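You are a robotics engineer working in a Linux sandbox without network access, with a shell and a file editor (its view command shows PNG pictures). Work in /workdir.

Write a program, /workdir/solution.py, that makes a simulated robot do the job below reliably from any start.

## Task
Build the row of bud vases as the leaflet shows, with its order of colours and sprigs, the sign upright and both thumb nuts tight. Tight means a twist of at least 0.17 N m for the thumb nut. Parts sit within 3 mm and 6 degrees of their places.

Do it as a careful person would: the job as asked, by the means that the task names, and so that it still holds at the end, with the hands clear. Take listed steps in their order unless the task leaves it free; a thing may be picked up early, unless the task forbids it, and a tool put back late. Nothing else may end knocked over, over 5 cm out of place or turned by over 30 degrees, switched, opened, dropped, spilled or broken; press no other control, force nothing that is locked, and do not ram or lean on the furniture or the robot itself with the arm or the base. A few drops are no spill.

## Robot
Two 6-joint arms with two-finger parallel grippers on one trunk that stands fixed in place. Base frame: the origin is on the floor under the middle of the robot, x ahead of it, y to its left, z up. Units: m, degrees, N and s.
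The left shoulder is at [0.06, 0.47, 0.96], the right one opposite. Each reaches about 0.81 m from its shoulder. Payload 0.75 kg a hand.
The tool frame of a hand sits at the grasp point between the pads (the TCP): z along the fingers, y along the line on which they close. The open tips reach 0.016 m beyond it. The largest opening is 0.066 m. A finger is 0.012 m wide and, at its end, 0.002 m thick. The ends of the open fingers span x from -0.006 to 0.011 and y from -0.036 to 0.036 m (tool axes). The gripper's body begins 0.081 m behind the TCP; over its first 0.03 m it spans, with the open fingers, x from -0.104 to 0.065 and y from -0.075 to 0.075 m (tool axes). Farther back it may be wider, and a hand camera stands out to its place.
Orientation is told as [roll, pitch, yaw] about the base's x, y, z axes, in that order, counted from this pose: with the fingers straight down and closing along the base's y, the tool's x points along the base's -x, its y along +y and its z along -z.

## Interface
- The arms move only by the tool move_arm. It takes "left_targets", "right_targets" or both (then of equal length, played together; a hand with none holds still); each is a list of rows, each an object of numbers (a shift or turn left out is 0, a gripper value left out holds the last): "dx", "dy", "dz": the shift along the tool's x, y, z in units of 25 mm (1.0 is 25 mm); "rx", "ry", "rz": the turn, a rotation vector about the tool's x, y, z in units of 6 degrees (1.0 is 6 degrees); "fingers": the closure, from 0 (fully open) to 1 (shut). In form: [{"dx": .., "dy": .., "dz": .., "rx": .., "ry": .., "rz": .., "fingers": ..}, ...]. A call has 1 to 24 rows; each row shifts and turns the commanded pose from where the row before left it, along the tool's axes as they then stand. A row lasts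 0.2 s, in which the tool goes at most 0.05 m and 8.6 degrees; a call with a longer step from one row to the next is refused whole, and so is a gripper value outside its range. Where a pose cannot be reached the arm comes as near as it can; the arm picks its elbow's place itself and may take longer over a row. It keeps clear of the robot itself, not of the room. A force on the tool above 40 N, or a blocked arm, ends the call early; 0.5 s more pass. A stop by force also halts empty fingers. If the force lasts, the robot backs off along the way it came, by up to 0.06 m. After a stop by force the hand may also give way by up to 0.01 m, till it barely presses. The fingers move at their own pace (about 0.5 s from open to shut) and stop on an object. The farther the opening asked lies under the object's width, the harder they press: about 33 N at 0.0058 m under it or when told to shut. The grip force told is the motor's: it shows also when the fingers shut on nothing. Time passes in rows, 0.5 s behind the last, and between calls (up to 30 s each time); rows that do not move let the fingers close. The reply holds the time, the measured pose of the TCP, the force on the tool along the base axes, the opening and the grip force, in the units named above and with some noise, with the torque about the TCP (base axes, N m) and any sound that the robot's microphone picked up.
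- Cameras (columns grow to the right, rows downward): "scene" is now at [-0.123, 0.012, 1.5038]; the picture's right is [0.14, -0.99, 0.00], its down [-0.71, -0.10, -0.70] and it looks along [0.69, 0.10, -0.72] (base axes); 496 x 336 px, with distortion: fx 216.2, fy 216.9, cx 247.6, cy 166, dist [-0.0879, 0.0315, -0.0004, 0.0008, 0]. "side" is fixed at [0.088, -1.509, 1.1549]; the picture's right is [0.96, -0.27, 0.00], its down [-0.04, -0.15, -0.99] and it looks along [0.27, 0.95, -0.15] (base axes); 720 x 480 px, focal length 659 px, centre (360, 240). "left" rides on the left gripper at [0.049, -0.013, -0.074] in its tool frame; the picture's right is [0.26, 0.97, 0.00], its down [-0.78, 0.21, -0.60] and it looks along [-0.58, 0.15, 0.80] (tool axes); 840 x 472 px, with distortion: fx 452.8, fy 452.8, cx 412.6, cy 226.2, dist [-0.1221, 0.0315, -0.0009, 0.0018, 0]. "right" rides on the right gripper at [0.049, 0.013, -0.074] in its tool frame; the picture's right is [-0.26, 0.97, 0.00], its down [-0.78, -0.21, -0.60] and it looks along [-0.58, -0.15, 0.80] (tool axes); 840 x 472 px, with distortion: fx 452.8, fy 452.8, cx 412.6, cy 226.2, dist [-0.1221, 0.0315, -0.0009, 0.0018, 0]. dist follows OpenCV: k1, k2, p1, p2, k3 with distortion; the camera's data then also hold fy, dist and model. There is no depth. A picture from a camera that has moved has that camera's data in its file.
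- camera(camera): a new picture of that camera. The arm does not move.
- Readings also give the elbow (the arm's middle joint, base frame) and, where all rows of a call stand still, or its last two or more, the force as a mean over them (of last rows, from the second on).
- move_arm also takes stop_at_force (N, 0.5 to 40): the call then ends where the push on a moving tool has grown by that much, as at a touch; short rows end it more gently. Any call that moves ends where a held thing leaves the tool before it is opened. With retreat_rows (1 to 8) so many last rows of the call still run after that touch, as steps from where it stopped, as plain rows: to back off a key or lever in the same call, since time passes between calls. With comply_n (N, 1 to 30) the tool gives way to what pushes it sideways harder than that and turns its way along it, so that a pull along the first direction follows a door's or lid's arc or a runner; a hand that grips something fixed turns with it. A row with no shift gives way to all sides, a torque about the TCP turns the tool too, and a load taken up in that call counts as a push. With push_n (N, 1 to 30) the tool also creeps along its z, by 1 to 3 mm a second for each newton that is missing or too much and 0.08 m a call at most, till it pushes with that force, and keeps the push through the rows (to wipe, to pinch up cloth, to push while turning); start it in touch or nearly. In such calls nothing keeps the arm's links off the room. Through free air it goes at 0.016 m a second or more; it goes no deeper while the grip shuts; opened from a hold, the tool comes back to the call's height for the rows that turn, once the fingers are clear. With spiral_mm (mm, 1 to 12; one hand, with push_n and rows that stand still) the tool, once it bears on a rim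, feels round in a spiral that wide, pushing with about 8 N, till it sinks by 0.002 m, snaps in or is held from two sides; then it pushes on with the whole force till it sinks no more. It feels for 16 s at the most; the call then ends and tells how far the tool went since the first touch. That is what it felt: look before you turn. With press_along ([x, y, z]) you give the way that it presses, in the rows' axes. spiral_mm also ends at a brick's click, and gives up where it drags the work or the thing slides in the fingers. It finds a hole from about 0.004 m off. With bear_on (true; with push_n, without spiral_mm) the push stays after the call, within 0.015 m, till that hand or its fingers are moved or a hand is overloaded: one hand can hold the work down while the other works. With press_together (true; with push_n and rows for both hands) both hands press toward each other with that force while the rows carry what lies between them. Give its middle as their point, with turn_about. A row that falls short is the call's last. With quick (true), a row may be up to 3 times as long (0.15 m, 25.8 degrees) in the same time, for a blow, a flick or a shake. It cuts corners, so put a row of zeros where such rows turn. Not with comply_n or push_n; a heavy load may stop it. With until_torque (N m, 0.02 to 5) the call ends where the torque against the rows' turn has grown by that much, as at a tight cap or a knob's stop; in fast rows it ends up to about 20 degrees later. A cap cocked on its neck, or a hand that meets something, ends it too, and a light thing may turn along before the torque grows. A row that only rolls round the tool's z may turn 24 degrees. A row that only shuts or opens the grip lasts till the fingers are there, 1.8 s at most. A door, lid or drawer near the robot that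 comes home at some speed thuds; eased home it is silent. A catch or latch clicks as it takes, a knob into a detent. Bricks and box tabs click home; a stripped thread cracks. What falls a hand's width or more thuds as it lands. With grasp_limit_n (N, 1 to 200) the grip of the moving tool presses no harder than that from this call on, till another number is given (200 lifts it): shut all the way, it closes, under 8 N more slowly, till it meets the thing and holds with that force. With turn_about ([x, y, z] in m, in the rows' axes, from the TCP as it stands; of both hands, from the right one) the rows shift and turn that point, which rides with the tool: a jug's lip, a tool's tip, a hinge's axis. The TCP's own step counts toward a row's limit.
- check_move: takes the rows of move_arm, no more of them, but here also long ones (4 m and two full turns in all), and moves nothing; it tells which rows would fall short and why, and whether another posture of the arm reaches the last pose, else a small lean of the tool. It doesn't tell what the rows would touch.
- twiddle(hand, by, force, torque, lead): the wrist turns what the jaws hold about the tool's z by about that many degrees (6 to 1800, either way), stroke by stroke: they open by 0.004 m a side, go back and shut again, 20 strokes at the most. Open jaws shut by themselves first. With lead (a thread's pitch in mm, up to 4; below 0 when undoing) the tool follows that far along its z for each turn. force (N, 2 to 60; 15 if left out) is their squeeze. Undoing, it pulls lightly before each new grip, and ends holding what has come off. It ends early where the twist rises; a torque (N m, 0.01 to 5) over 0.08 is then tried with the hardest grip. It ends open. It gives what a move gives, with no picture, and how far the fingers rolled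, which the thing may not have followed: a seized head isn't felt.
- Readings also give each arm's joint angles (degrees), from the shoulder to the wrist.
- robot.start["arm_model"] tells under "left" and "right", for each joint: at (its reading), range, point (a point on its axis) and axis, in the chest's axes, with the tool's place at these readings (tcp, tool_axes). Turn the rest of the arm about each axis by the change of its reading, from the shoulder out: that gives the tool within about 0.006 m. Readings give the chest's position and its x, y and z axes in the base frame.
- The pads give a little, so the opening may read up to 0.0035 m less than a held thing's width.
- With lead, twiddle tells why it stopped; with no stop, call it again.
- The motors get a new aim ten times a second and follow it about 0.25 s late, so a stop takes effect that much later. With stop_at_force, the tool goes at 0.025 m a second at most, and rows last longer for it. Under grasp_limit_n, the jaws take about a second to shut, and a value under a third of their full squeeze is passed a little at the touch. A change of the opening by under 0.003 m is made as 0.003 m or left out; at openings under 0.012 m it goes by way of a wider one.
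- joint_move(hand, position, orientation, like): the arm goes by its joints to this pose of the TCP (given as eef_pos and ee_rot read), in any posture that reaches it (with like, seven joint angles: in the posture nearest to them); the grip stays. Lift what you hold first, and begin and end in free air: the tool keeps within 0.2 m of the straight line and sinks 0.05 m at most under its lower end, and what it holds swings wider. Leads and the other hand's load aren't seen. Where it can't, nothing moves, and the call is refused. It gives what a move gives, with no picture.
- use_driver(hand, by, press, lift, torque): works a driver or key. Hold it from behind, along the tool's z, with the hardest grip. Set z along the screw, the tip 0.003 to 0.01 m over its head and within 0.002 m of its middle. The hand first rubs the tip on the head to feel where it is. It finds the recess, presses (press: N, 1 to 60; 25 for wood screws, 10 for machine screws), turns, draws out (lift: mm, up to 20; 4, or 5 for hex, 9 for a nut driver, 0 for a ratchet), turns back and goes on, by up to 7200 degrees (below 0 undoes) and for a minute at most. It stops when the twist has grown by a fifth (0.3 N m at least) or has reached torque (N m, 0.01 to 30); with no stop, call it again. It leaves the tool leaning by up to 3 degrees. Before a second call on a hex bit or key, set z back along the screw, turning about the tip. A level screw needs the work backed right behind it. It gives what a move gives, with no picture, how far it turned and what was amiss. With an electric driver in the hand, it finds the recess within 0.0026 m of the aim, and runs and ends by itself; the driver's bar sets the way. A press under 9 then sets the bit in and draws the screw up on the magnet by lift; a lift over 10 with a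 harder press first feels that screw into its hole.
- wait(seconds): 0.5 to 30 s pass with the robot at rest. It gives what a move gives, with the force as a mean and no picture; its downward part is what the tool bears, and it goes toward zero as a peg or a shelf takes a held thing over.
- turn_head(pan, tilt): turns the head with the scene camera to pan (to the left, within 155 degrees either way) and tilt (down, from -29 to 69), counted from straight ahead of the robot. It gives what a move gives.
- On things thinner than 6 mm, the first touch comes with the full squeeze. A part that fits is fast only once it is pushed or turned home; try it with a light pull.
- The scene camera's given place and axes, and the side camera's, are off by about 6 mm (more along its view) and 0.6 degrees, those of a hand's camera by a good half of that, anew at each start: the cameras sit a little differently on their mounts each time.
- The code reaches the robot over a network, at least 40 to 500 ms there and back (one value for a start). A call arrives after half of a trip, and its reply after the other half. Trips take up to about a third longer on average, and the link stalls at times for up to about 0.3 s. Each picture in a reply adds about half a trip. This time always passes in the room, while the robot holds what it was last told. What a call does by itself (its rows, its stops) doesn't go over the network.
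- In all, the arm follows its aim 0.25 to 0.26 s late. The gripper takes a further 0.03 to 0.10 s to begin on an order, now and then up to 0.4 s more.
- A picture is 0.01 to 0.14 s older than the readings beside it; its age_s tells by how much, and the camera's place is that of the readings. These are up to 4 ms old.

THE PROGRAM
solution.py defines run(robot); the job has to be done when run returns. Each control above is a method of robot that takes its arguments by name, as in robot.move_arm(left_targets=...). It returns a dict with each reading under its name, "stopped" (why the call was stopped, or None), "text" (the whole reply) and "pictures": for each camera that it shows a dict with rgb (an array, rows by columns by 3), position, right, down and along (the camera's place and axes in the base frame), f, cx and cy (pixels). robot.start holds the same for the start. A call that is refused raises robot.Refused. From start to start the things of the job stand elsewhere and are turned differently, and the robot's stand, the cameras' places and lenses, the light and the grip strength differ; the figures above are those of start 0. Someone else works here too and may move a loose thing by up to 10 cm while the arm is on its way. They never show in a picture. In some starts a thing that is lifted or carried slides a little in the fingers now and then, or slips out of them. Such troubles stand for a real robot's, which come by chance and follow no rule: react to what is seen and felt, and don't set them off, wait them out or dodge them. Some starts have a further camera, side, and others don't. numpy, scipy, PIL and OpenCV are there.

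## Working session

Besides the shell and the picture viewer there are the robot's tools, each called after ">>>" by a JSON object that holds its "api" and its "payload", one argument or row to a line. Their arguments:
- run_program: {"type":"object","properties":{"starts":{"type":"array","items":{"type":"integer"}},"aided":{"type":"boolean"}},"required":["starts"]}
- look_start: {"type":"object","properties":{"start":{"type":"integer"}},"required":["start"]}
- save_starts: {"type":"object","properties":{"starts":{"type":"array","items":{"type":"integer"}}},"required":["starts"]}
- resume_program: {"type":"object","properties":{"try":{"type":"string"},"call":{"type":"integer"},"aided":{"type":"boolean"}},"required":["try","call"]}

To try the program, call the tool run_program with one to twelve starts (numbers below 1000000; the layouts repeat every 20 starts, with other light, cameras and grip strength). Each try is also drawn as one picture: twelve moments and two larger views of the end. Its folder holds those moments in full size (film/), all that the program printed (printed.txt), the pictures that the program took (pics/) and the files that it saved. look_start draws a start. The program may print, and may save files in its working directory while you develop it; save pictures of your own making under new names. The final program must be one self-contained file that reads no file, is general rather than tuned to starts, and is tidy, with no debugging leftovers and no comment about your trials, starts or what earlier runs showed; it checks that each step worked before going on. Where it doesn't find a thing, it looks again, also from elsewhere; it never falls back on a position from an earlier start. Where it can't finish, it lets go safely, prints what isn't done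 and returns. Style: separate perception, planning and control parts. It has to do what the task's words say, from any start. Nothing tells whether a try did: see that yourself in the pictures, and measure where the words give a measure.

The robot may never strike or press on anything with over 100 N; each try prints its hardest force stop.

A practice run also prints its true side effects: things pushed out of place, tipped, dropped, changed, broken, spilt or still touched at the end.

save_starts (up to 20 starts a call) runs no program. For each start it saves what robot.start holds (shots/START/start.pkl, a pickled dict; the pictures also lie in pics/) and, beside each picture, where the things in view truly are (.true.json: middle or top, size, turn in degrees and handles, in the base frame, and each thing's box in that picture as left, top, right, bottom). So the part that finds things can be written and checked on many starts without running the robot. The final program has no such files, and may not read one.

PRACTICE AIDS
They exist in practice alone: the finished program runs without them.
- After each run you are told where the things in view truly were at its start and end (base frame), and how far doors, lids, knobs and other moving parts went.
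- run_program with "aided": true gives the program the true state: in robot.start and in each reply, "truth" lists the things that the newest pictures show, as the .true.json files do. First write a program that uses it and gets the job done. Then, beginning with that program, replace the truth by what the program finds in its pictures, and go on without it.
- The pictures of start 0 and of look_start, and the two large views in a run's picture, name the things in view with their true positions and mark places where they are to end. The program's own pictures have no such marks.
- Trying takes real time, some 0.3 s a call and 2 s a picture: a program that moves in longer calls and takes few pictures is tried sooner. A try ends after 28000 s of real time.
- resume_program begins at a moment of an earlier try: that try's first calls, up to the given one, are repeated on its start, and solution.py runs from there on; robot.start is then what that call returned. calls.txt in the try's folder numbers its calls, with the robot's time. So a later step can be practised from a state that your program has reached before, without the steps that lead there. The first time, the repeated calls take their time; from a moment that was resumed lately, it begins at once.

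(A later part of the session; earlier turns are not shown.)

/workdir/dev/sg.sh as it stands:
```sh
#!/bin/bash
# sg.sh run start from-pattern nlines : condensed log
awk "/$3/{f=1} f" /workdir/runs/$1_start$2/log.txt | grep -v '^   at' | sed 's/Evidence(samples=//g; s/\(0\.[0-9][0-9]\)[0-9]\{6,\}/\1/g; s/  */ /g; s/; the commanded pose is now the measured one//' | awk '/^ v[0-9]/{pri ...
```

```bash
cd /workdir; dev/sg.sh 024 15 '^== x254 ' 44 | tail -36 | grep -v wiggle; for s in 10 11 12 13 14 16 17 18; do echo -n "$s: "; awk '/^== s13 /{f=1} /^== s12 /{f=0} f' runs/024_start$s/log.txt | grep -E '^sign|in \(|second' | sed 's/  */ /g' | tr '\n' ' '; echo; done
```

```text
v89#304  hold 0.0047 (1.2 0.3 0.4)(-1.6 -2.3 -1.1) sign:42,74,76 base:399,77,42
 in (6.8 2.4)
v90#306  hold 0.0047 (0.3 -0.1 -0.5)(-1.2 -2.6 -0.5) sign:70,85,82 base:109,82,53
v91#308  hold 0.0047 (0.6 -0.1 0.2)(-0.6 -5.0 -0.5) sign:68,85,50 base:416,74,46
v92#323  hold 0.0047 (1.8 -0.1 -0.5)(-1.2 -12.0 -0.9) sign:66,69,88 base:425,78,35
 in (8.3 1.9)
v93#325  hold 0.0047 (1.0 -0.5 -4.1)(-1.9 -2.9 -1.8) sign:69,85,71 base:136,74,21
v94#327  hold 0.0047 (1.5 -0.1 -0.2)(-1.9 -12.0 -1.1) sign:102,81,85 base:464,77,30
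SETBACK place the sign something holds the left hand up 329
== x329 call 329 t 734.4
v95#336  hold 0.0047 (1.0 -0.3 -3.1)(-2.2 -4.7 -1.4) sign:71,87,77 base:112,80,31
v96#340  hold 0.0047 (1.6 -0.0 -0.3)(-1.8 -11.9 -0.9) sign:102,81,78 base:460,79,31
SETBACK place the sign something holds the left hand up 342
== x342 call 342 t 776.0
v97#349  hold 0.0047 (1.6 -0.1 -0.4)(-1.8 -11.9 -0.8) sign:71,84,80 base:146,71,50
v98#353  hold 0.0047 (1.5 -0.1 -0.6)(-1.8 -12.1 -0.8) sign:102,79,83 base:456,78,31
SETBACK place the sign something holds the left hand up 355
== x355 call 355 t 819.4
v99#362  hold 0.0047 (1.6 -0.1 -0.5)(-2.0 -12.1 -0.7) sign:73,82,71 base:120,80,27
v100#366  hold 0.0047 (1.4 -0.1 -0.2)(-2.0 -12.4 -0.6) sign:103,79,83 base:453,81,31
SETBACK place the sign something holds the left hand up 368
== x368 call 368 t 861.0
v101#375  hold 0.0047 (1.3 -0.1 -0.3)(-2.1 -12.4 -0.7) sign:74,83,79 base:147,82,53
v102#379  hold 0.0047 (1.4 -0.1 -0.4)(-1.6 -12.5 -0.8) sign:103,79,80 base:456,77,30
SETBACK place the sign something holds the left hand up 381
== x381 call 381 t 904.3
v103#390  hold 0.0047 (1.5 -0.2 -0.3)(-1.7 -12.5 -0.8) sign:73,83,55 rack:53,83,50
v104#394  hold 0.0047 (1.9 -0.1 -0.8)(-1.2 -12.0 -0.3) sign:61,74,50 rack:95,81,50
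10: sign left tilt 0 (417.5 339.7 745.3)  in (1.1 0.7)  second (-0.1 0.6 -0.3)(-0.0 5.0 -0.1) 
11: sign left tilt 0 (403.8 343.4 748.6)  in (-0.2 0.5)  second (0.6 -0.7 -0.3)(0.0 2.8 -0.1) 
12: sign left tilt 0 (404.3 342.2 748.1)  in (-0.1 0.7)  second (-0.1 0.6 -0.3)(-0.1 5.0 -0.3) 
13: sign left tilt 0 (405.3 344.1 749.3)  in (2.7 1.1)  in (1.1 0.4)  second (-0.1 0.5 -0.2)(-0.1 5.1 -0.3) 
14: sign left tilt 0 (414.8 340.9 747.6)  in (1.0 0.5)  second (0.5 -1.4 -0.2)(0.1 -5.1 -0.1) sign left tilt 0 (429.6 19.6 762.0)  in (-0.3 0.6)  second (0.3 -0.1 -0.2)(-0.1 4.7 -0.1) 
16: sign left tilt 0 (407.1 341.3 748.1)  in (-0.2 1.5)  second (0.2 -0.6 -0.2)(0.1 4.8 0.0) 
17: sign left tilt 0 (383.6 338.4 748.2)  in (0.9 0.8)  second (0.2 -0.4 -0.5)(-0.2 5.0 -0.4) 
18: sign left tilt 0 (414.9 338.5 747.3)  in (0.6 0.5)  second (-0.0 0.0 -0.3)(0.0 5.0 -0.1) 
```

```bash
cd /workdir; for s in 14 17; do echo "--- $s"; dev/sg.sh 024 $s '^== s7 ' 400 | grep -B3 -A4 -E 'LOST' | cut -c1-175; done; grep -ho -i 'sound[^|]*' runs/024_start*/text.txt | sort | uniq -c
```

```text
--- 14
v161#697  hold 0.0032 (-5.6 -1.2 5.3)(2.3 -13.3 -2.0) sprig:24,84,84 vase:45,66,23
 in (0.4 3.1)
v162#700  released (0.0 0.0 0.0)(0.0 0.0 0.0) sprig:50,19,9
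v163#702 LOST [('money plant sprig', 28, edges=0.17, colour=0.10))]
SETBACK place the money plant sprig not seen where expected: money plant sprig 702
== x702 call 702 t 1633.7
v164#708 v165#713 v166#716 v167#721 v168#724 examined money plant sprig (595.8 -253.3 791.1)(41.5 76.7 -45.8) [54, edges=0.28, colour=0.08), 39, edges=0.15, colour=0.04)]
v169#729 v170#732 v171#735 examined money plant sprig (400.5 3.5 752.6)(-70.7 63.7 75.6) [113, edges=0.81, colour=0.65), 103, edges=0.81, colour=0.83)]
--
v214#910  hold 0.0035 (-0.5 -0.6 3.1)(0.4 0.4 -0.7) sprig:24,78,50 vase:43,80,50
 in (-0.9 3.4)
v215#913  released (0.4 -0.1 -0.0)(0.8 -0.7 -0.0) sprig:86,74,68
v216#915 LOST [('flower sprig', 0, edges=0.0, colour=0.5))]
SETBACK place the flower sprig not seen where expected: flower sprig 915
== x915 call 915 t 2198.4
v217#920 v218#925 v219#930 v220#932 v221#935 examined flower sprig (470.7 -9.2 769.8)(-1.0 2.9 -107.2) [42, edges=0.79, colour=0.83), 49, edges=0.74, colour=0.77)]
== s2 call 935 t 2265.2
--- 17
 in (0.1 1.4)
#753 move_arm None {'heard': 'thud'}
v172#755  released (0.0 0.0 0.0)(0.0 0.0 0.0) sprig:0,0,6
v173#757 LOST [('money plant sprig', 34, edges=0.18, colour=0.05))]
SETBACK place the money plant sprig not seen where expected: money plant sprig 757
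== x757 call 757 t 1685.9
v174#762 v175#767 v176#770 v177#775 v178#778 examined money plant sprig (565.9 -236.2 789.8)(41.3 76.5 -45.6) [0, edges=0.0, colour=0.08), 77, edges=0.19, colour=0.07)]
v179#784 v180#787 v181#789 examined money plant sprig (702.5 95.2 752.6)(122.0 -1.1 -132.2) [110, edges=0.75, colour=0.58), 120, edges=0.74, colour=0.68)]
```

```bash
cd /workdir; dev/sg.sh 024 14 '^== s7 ' 42 | grep -v wiggle | cut -c1-150; echo; dev/sg.sh 024 17 '^== s6 ' 22 | grep -v wiggle| cut -c1-150 | head -12
```

```text
== s7 call 623 t 1440.0
money plant sprig right tilt 68 (654.0 -355.0 747.3)
v146#630 v147#634 v148#638 TRACK base (-80.4 -0.3 0.1)(0.0 0.0 -0.1) 0.48
 hold 0.0032 (2.2 -0.0 1.0)(-0.0 0.1 -0.5) sprig:61,81,74 vase:16,59,67
v149#640  hold 0.0032 (1.6 -0.5 4.0)(0.4 -7.1 -1.3) sprig:63,89,80 vase:0,0,50
v150#644  hold 0.0032 (0.9 -0.8 5.2)(0.6 -10.1 -1.7) sprig:68,89,73 vase:0,0,50
v151#647  hold 0.0032 (4.8 -0.5 3.5)(-0.1 1.0 -0.3) sprig:94,84,85 vase:54,62,64
v152#659  hold 0.0032 (4.8 -0.4 3.5)(-0.1 1.0 -0.3) sprig:29,84,50 vase:30,80,50
 in (-2.7 2.1)
v153#662  released (0.1 0.2 -0.0)(1.9 0.7 -0.0) sprig:60,84,88
v154#664  second (-2.2 -1.0 -0.0)(0.5 3.2 0.1)
== s6 call 664 t 1537.0
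money plant sprig right tilt 45 (653.7 -295.5 747.9)
v155#670 v156#674 v157#677  hold 0.0032 (-3.2 -0.2 4.2)(1.4 -9.3 -1.6) sprig:85,86,92 vase:17,89,26
v158#679  hold 0.0032 (-4.2 -0.4 4.8)(1.9 -12.0 -2.0) sprig:93,82,93 vase:13,68,14
v159#683  hold 0.0032 (-4.8 -0.5 5.0)(1.9 -13.6 -2.0) sprig:97,89,86 vase:0,0,50
v160#686  hold 0.0032 (-4.8 -0.5 5.0)(1.9 -13.6 -2.0) sprig:100,22,24 vase:64,79,69
v161#697  hold 0.0032 (-5.6 -1.2 5.3)(2.3 -13.3 -2.0) sprig:24,84,84 vase:45,66,23
 in (0.4 3.1)
v162#700  released (0.0 0.0 0.0)(0.0 0.0 0.0) sprig:50,19,9
v163#702 LOST [('money plant sprig', 28, edges=0.17, colour=0.10))]
SETBACK place the money plant sprig not seen where expected: money plant sprig 702
== x702 call 702 t 1633.7
v164#708 v165#713 v166#716 v167#721 v168#724 examined money plant sprig (595.8 -253.3 791.1)(41.5 76.7 -45.8) [54, edges=0.28, colour=0.08), 39, edges
v169#729 v170#732 v171#735 examined money plant sprig (400.5 3.5 752.6)(-70.7 63.7 75.6) [113, edges=0.81, colour=0.65), 103, edges=0.81, colour=0.83)
money plant sprig left tilt 45 (400.5 3.5 752.6)
v172#738  MOVED (3.1 0.5 -4.2)(-1.1 -0.1 -0.8)
v173#740 v174#744 SETBACK place the money plant sprig something holds the left hand up 746
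== x746 call 746 t 1776.5
v175#752 v176#757 v177#759 v178#762 v179#765 examined money plant sprig (397.3 2.8 751.8)(-69.2 64.6 74.1) [114, edges=0.83, colour=0.61), 99, edges=0
money plant sprig left tilt 45 (397.3 2.8 751.8)
v180#768  MOVED (3.0 0.5 -4.2)(-1.7 -0.0 -1.1)
v181#770 v182#774 v183#782  hold 0.0042 (-4.8 0.5 0.7)(0.2 -0.8 -1.6) sprig:75,88,40 vase:0,0,50
v184#784  hold 0.0038 (-4.8 0.7 0.7)(-0.1 -0.7 -1.0) sprig:76,88,47 vase:0,0,50
v185#787  hold 0.0035 (-4.8 0.6 0.8)(-0.3 -0.8 -0.5) sprig:76,83,82 vase:0,0,50
v186#790  hold 0.0035 (-2.9 0.5 0.2)(-0.4 4.8 -0.7) sprig:83,83,87 vase:44,82,65
v187#797  hold 0.0035 (-2.9 0.0 0.2)(-0.2 5.0 -0.8) sprig:24,81,50 vase:44,78,50
 in (-2.4 2.4)
v188#800  released (-0.4 -1.3 0.0)(-1.4 0.4 0.0) sprig:58,76,88

== s6 call 664 t 1501.4
money plant sprig right tilt 45 (636.3 -292.5 747.3)
v153#670 v154#674 v155#677  hold 0.0028 (-0.5 -0.2 8.2)(1.3 -13.3 -1.2) sprig:72,83,96 vase:7,38,19
v156#679  hold 0.0028 (-1.9 -0.6 9.6)(1.8 -17.8 -1.7) sprig:87,81,95 vase:22,55,12
v157#683  hold 0.0028 (-2.9 -0.8 10.1)(2.1 -18.9 -1.9) sprig:91,88,88 vase:0,0,50
v158#686  hold 0.0028 (9.3 -1.0 13.9)(1.8 1.5 -2.0) sprig:114,76,74 vase:62,74,61
v159#694  hold 0.0028 (4.6 -1.0 21.4)(1.5 -8.2 -1.7) sprig:40,84,87 vase:43,59,50
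 in (-3.3 25.5)
v160#696  hold 0.0028 (2.0 -1.3 22.9)(1.6 -16.4 -1.2) sprig:83,88,88 vase:0,0,50
v161#698  hold 0.0028 (15.9 0.0 23.2)(-0.3 -0.5 -0.6) sprig:119,71,68 vase:61,71,58
v162#707  hold 0.0028 (9.3 -1.3 30.8)(1.3 -11.9 -1.1) sprig:59,86,87 vase:16,69,50
 in (-4.1 31.3)
```

```bash
cd /workdir; python3 - <<'E'
import cv2,numpy as np
a=cv2.imread('/workdir/runs/024_start16/v100.jpg');b=cv2.imread('/workdir/runs/024_start16/v001.jpg');c=cv2.imread('/workdir/runs/024_start17/v181.jpg')
b=cv2.resize(b,None,fx=.9,fy=.9);r=np.vstack([a,c]);r=cv2.resize(r,(int(r.shape[1]*b.shape[0]/r.shape[0]),b.shape[0]))
cv2.imwrite('/workdir/dev/m.png',np.hstack([b,r]))
E
```

```text
(no output)
```

View /workdir/dev/m.png

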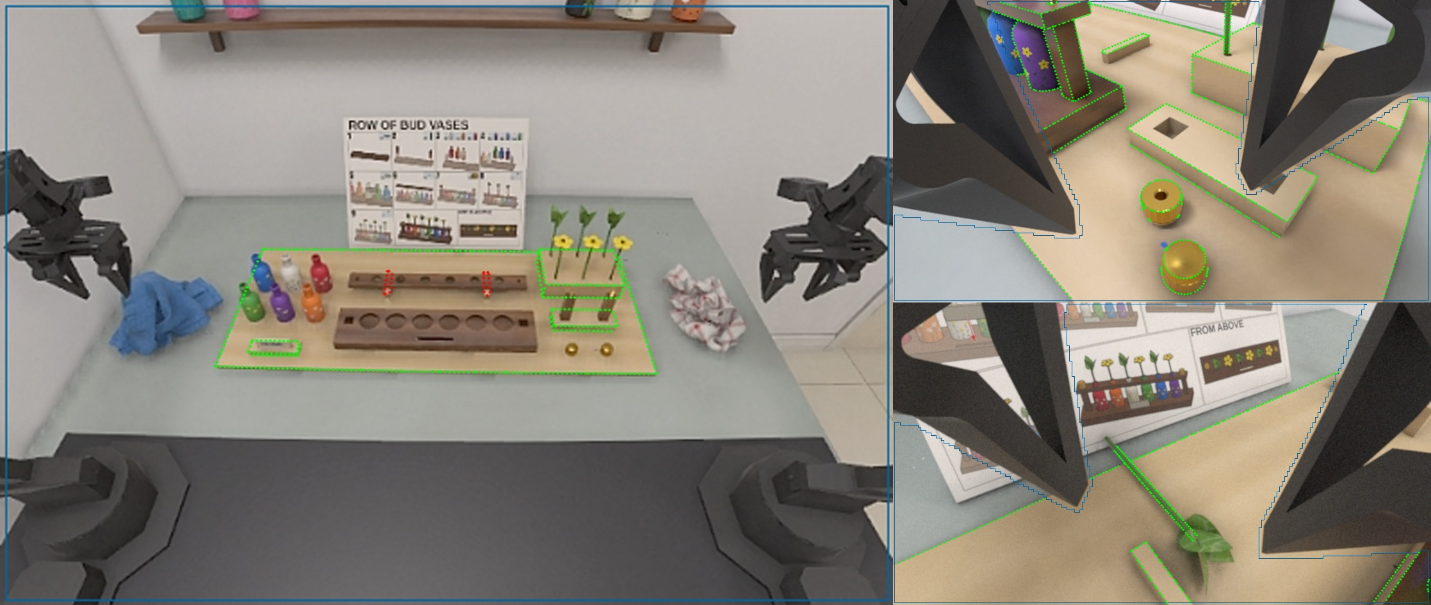

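```bash
cd /workdir; ls; wc -l src/*.py
```

```text
dev
pics
runs
shots
solution.py
src
start0
   112 src/a_math.py
   151 src/b_shape.py
    90 src/c_kinematics.py
   115 src/d_kit.py
   210 src/e_world.py
   106 src/f_picture.py
   290 src/g_view.py
    70 src/h_eyes.py
   264 src/i_plan.py
   196 src/j_control.py
   124 src/k_scout.py
   219 src/l_handler.py
   106 src/m_nuts.py
    80 src/n_job.py
  2133 total
```

```bash
cd /workdir; cat src/a_math.py src/b_shape.py src/c_kinematics.py
```

```text
import itertools
from dataclasses import dataclass
from functools import partial

import cv2
import numpy as np
from scipy.spatial import ConvexHull
from scipy.spatial.transform import Rotation

# =====================================================================================
# Rigid-body helpers
# =====================================================================================

MM = 0.001
DEG = np.pi / 180
X, Y, Z = np.eye(3)
FINGERS_DOWN = np.diag([-1.0, 1.0, -1.0])


def unit(v):
    v = np.asarray(v, float)
    return v / np.maximum(np.linalg.norm(v, axis=-1, keepdims=True), 1e-12)


def length(v):
    return float(np.linalg.norm(v))


def rotation(vector):
    return cv2.Rodrigues(np.asarray(vector, float))[0]


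def rotation_vector(matrix):
    return Rotation.from_matrix(matrix[:3, :3]).as_rotvec()


def wrap(angle, period=2 * np.pi):
    return (angle + period / 2) % period - period / 2


def pose(position=(0, 0, 0), axes=None):
    result = np.eye(4)
    result[:3, 3] = position
    if axes is not None:
        result[:3, :3] = axes
    return result


def level_pose(x, y, z, yaw=0.0):
    return pose((x, y, z), rotation(Z * yaw))


def inverse(frame):
    return pose(-frame[:3, :3].T @ frame[:3, 3], frame[:3, :3].T)


def carry(frame, points):
    return np.asarray(points, float) @ frame[:3, :3].T + frame[:3, 3]


def shifted(frame, offset):
    return pose(frame[:3, 3] + offset, frame[:3, :3])


def yaw_of(frame):
    return float(np.arctan2(frame[1, 0], frame[0, 0]))


def tilt_of(frame):
    return float(np.arccos(np.clip(frame[2, 2], -1, 1)))


def difference(goal, frame):
    """Shift and turn, in the outer axes, that take frame to goal."""
    return np.r_[goal[:3, 3] - frame[:3, 3], rotation_vector(goal[:3, :3] @ frame[:3, :3].T)]


def displaced(frame, step):
    return pose(frame[:3, 3] + step[:3], rotation(step[3:]) @ frame[:3, :3])


def blend(start, goal, share):
    return displaced(start, difference(goal, start) * share)


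def twist_map(frame):
    """Takes a small shift and turn in the frame's axes to one about the outer origin."""
    result = np.zeros((6, 6))
    result[:3, :3] = result[3:, 3:] = frame[:3, :3]
    result[:3, 3:] = np.cross(frame[:3, 3], frame[:3, :3].T).T
    return result


def spread(shift_mm, turn_deg):
    """Six standard deviations; either half is one number or one for each axis."""
    return np.r_[np.ones(3) * shift_mm * MM, np.ones(3) * turn_deg * DEG]


def sliding(shift_mm, turn_deg):
    """The spread of a thing that stays flat on its support."""
    return spread((shift_mm, shift_mm, 0.02 * shift_mm), (0, 0, turn_deg))


def lattice(*axes):
    return np.stack(np.meshgrid(*axes, indexing="ij"), -1).reshape(-1, len(axes))


def around(reach, step):
    count = int(reach / step + 1e-6)
    return np.arange(-count, count + 1) * step


# =====================================================================================
# Shapes: the edges that a thing shows, and the solids with which it hides other things
# =====================================================================================

class Shape:
    """Built from boxes, flat loops and turned profiles; all sizes are given in millimetres."""

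    def __init__(self, spacing=1.5):
        self.spacing = spacing
        self.edge_count = 0
        self.creases = np.zeros((0, 14))  # point, tangent, two face normals, edge number, step
        self.turned = np.zeros((0, 6))    # radius, height, their slopes, edge number, step
        self.hulls = []                   # outward planes of each convex solid
        self.drums = []                   # radius, bottom, top
        self.corners = np.zeros((0, 3))
        self.patches = []                 # colour, points that show it

    @property
    def middle(self):
        return (self.corners.min(0) + self.corners.max(0)) / 2

    @property
    def size(self):
        """The radius of a ball about the middle that holds all of it."""
        return length(np.ptp(self.corners, axis=0)) / 2

    def _add(self, points, tangents, face_a, face_b, step):
        columns = [points * MM, tangents, face_a, face_b, [self.edge_count, step * MM]]
        rows = np.hstack([np.broadcast_to(c, (len(points), np.shape(c)[-1])) for c in columns])
        self.creases = np.vstack([self.creases, rows])
        self.edge_count += 1

    def line(self, start, end, face_a=Z, face_b=Z):
        start, end = np.array(start, float), np.array(end, float)
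        count = int(length(end - start) / self.spacing + 1.37)
        shares = (np.arange(count)[:, None] + 0.5) / count
        self._add(start + shares * (end - start), unit(end - start), face_a, face_b,
                  length(end - start) / count)
        return self

    def rectangle(self, x, y, z, size_x, size_y):
        corners = [(x + a * size_x / 2, y + b * size_y / 2, z)
                   for a, b in ((-1, -1), (1, -1), (1, 1), (-1, 1))]
        for start, end in zip(corners, corners[1:] + corners[:1]):
            self.line(start, end)
        return self

    def circle(self, x, y, z, radius, face=Z, wall=False):
        count = max(12, int(2 * np.pi * radius / self.spacing))
        angles = np.arange(count) * 2 * np.pi / count
        outward = np.c_[np.cos(angles), np.sin(angles), np.zeros(count)]
        self._add(outward * radius + (x, y, z), np.cross(Z, outward), face,
                  outward if wall else face, 2 * np.pi * radius / count)
        return self

    def box(self, x, y, size_x, size_y, bottom, top, edges=("top", "sides", "bottom")):
        middle = np.array([x, y, (bottom + top) / 2])
        half = np.array([size_x, size_y, top - bottom]) / 2
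        self.hull(middle + lattice((-1, 1), (-1, 1), (-1, 1)) * half)
        walls = [X, Y, -X, -Y]
        pairs = {"top": [(wall, Z) for wall in walls], "bottom": [(wall, -Z) for wall in walls],
                 "sides": list(zip(walls, walls[1:] + walls[:1]))}
        for face_a, face_b in (pair for name in edges for pair in pairs[name]):
            centre = middle + (face_a + face_b) * half
            along = np.cross(face_a, face_b) * half
            self.line(centre - along, centre + along, face_a, face_b)
        return self

    def profile(self, points):
        """A surface turned about z through (radius, height) points, from the bottom up."""
        points = np.array(points, float)
        for start, end in zip(points, points[1:]):
            count = int(length(end - start) / self.spacing + 1.37)
            shares = (np.arange(count)[:, None] + 0.5) / count
            rest = [*unit(end - start), self.edge_count, length(end - start) / count * MM]
            rows = np.c_[(start + shares * (end - start)) * MM, np.tile(rest, (count, 1))]
            self.turned = np.vstack([self.turned, rows])
            self.drum(min(start[0], end[0]), start[1], end[1])
        self.edge_count += 2
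        return self

    def drum(self, radius, bottom, top):
        self.drums.append((radius * MM, bottom * MM, top * MM))
        angles, heights = lattice(np.arange(8) * np.pi / 4, (bottom, top)).T
        rims = np.c_[radius * np.cos(angles), radius * np.sin(angles), heights]
        self.corners = np.vstack([self.corners, rims * MM])
        return self

    def hull(self, corners):
        corners = np.array(corners) * MM
        self.hulls.append(np.unique(ConvexHull(corners).equations.round(6), axis=0))
        self.corners = np.vstack([self.corners, corners])
        return self

    def patch(self, colour, xs, ys, zs):
        self.patches.append((colour, lattice(xs, ys, zs) * MM))
        return self

    def surface(self):
        """Points spread over the outside."""
        sides = [self.outline(eye)[0][::6] for eye in (X + Z / 9, Y - Z / 9, -X - Y)]
        return np.vstack([self.corners, *sides])

    def outline(self, eye):
        """Points, tangents, edge numbers and spacings of the edges that face the eye."""
        sight = unit(eye - self.creases[:, :3])
        facing = np.maximum((sight * self.creases[:, 6:9]).sum(1),
                            (sight * self.creases[:, 9:12]).sum(1))
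        parts = [self.creases[facing > 0.08][:, [0, 1, 2, 3, 4, 5, 12, 13]]]
        radius, height, out, up, number, step = self.turned.T
        cosine = (radius + (eye[2] - height) * out / up) / max(length(eye[:2]), 1e-6)
        for side in (0, 1):
            angle = np.arctan2(eye[1], eye[0]) + (2 * side - 1) * np.arccos(np.clip(cosine, -1, 1))
            cos, sin = np.cos(angle), np.sin(angle)
            points = np.c_[radius * cos, radius * sin, height]
            tangents = unit(np.cross(np.c_[up * cos, up * sin, -out], eye - points))
            parts.append(np.c_[points, tangents, number + side, step][np.abs(cosine) < 0.97])
        rows = np.vstack(parts)
        return rows[:, :3], rows[:, 3:6], rows[:, 6].astype(int), rows[:, 7]

    def hides(self, eye, points, margin):
        """Which points lie behind the solids, grown by margin, as seen from the eye."""
        rays = points - eye
        rays[np.abs(rays) < 1e-9] = 1e-9
        hidden = np.zeros(len(points), bool)
        for planes in self.hulls:
            rate = rays @ planes[:, :3].T + 1e-12
            crossing = (margin - planes[:, :3] @ eye - planes[:, 3]) / rate
            enter = np.where(rate < 0, crossing, -np.inf).max(1)
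            leave = np.where(rate > 0, crossing, np.inf).min(1)
            hidden |= (enter < np.minimum(leave, 1)) & (leave > 0)
        square = (rays[:, :2] ** 2).sum(1)
        nearest = -(rays[:, :2] @ eye[:2]) / square
        miss = eye[:2] @ eye[:2] - nearest ** 2 * square
        for radius, bottom, top in self.drums:
            half = np.sqrt(np.maximum((radius + margin) ** 2 - miss, 0) / square)
            a, b = (bottom - margin - eye[2]) / rays[:, 2], (top + margin - eye[2]) / rays[:, 2]
            enter = np.maximum(nearest - half, np.minimum(a, b))
            leave = np.minimum(nearest + half, np.maximum(a, b))
            hidden |= (enter < np.minimum(leave, 1)) & (leave > 0)
        return hidden

    def gaps(self, points):
        """About how far each point lies outside the solids; below zero inside."""
        gaps = [(points @ planes[:, :3].T + planes[:, 3]).max(1) for planes in self.hulls]
        radial, height = np.hypot(points[:, 0], points[:, 1]), points[:, 2]
        gaps += [np.maximum(radial - radius, np.maximum(bottom - height, height - top))
                 for radius, bottom, top in self.drums]
        return np.min(gaps, axis=0)


# =====================================================================================
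# The robot's build
# =====================================================================================

SIDES = {"left": 1, "right": -1}
SHOULDER = np.array([0.06, 0.47, 0.96])
FULL_OPENING = 0.066
HAND_CAMERA_PLACE = np.array([0.049, -0.013, -0.074])
HAND_CAMERA_DOWN = np.array([-0.7757, 0.2054, -0.5968])
HAND_CAMERA_ALONG = np.array([-0.5770, 0.1528, 0.8023])
# Least and greatest corners, in mm along the tool's axes: slide, camera, bracket and wrist.
GRIPPER_BLOCKS = (((-28, -75, -100), (20, 75, -73)), ((20, -24, -92), (63, 24, -70)),
                  ((-104, -25, -135), (-35, 25, -85)), ((-35, -30, -230), (28, 30, -100)))


def hand_camera_mount(side):
    mirror = (1, SIDES[side], 1)
    along = unit(HAND_CAMERA_ALONG * mirror)
    right = unit(np.cross(HAND_CAMERA_DOWN * mirror, along))
    return pose(HAND_CAMERA_PLACE * mirror, np.c_[right, np.cross(along, right), along])


def finger_sections(sign):
    """Corners of a finger's tip, root, knuckle and heel in mm, y counted from its pad."""
    sections = [[(-1.1, 0, 16), (9, 0, 16), (9, 1.6, 16), (-1.1, 1.6, 16)],
                [(-19.2, 4.9, -36), (18.8, 5.6, -36), (18.8, 26, -36), (-19.2, 23, -36)],
                [(-27, 6, -46), (27, 6, -46), (27, 27.5, -46), (-27, 27.5, -46)],
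                [(-25, 7, -70), (25, 7, -70), (25, 27.5, -70), (-25, 27.5, -70)]]
    return np.array(sections) * (1, sign, 1)


def finger_shape(sign):
    tip, root, knuckle, heel = finger_sections(sign)
    faces = unit(np.cross(root - tip, np.roll(root, -1, axis=0) - tip)) * sign
    shape = Shape(0.7).hull([*tip, *root]).hull([*root, *knuckle, *heel])
    for k in range(4):
        shape.line(tip[k], tip[k] + 0.85 * (root[k] - tip[k]), faces[k], faces[k - 1])
    return shape.line(tip[0], tip[1], faces[0], Z)


def gripper_shape():
    shape = Shape()
    for low, high in GRIPPER_BLOCKS:
        shape.hull(lattice(*zip(low, high)))
    return shape


class Chain:
    """An arm from its shoulder: waist, shoulder, elbow, forearm roll, wrist pitch, wrist roll."""

    AXES = (Z, Y, Y, Z, Y, Z)
    LINKS = np.array([(0, 0, 0), (0.05955, 0, 0.3), (0, 0, 0.2), (0, 0, 0.1),
                      (0, 0, 0.1048), (0, 0, 0.095)])
    WEIGHTS = ((1, 0.5, 9.8), (2, 1.0, 7.8), (5, 0.0, 8.8))  # link, share of its length, newtons

    def __init__(self, angles):
        self.angles = np.array(angles, float)
        turn, self.axes, self.joints = np.eye(3), np.zeros((6, 3)), np.zeros((7, 3))
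        for k, (axis, link) in enumerate(zip(self.AXES, self.LINKS)):
            self.axes[k] = turn @ axis
            turn = turn @ rotation(axis * angles[k])
            self.joints[k + 1] = self.joints[k] + turn @ link
        self.tool = pose(self.joints[6], turn)

    def jacobian(self, point):
        return np.c_[np.cross(self.axes, point - self.joints[:6]), self.axes].T

    def loads(self):
        """The torque of the arm's own weight on each joint."""
        torques = np.zeros(6)
        for link, share, weight in self.WEIGHTS:
            place = self.joints[link] * (1 - share) + self.joints[link + 1] * share
            torques[:link + 1] -= weight * self.jacobian(place)[2, :link + 1]
        return torques

    @classmethod
    def solve(cls, tool):
        """Joint angles for a tool pose; out of reach, those of the stretched arm."""
        upper, fore, hand = (length(cls.LINKS[part].sum(0)) for part in np.s_[:2, 2:4, 4:])
        crook = np.arctan2(cls.LINKS[1, 0], cls.LINKS[1, 2])
        wrist = tool[:3, 3] - hand * tool[:3, 2]
        waist = np.arctan2(wrist[1], wrist[0])
        bend = np.arccos(np.clip((wrist @ wrist - upper ** 2 - fore ** 2) / (2 * upper * fore), -1, 1))
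        lean = (np.arctan2(length(wrist[:2]), wrist[2])
                - np.arctan2(fore * np.sin(bend), upper + fore * np.cos(bend)))
        rest = (rotation(Z * waist) @ rotation(Y * (lean + bend))).T @ tool[:3, :3]
        return np.array([waist, lean - crook, bend + crook, np.arctan2(rest[1, 2], rest[0, 2]),
                         np.arccos(np.clip(rest[2, 2], -1, 1)), np.arctan2(rest[2, 1], -rest[2, 0])])
```

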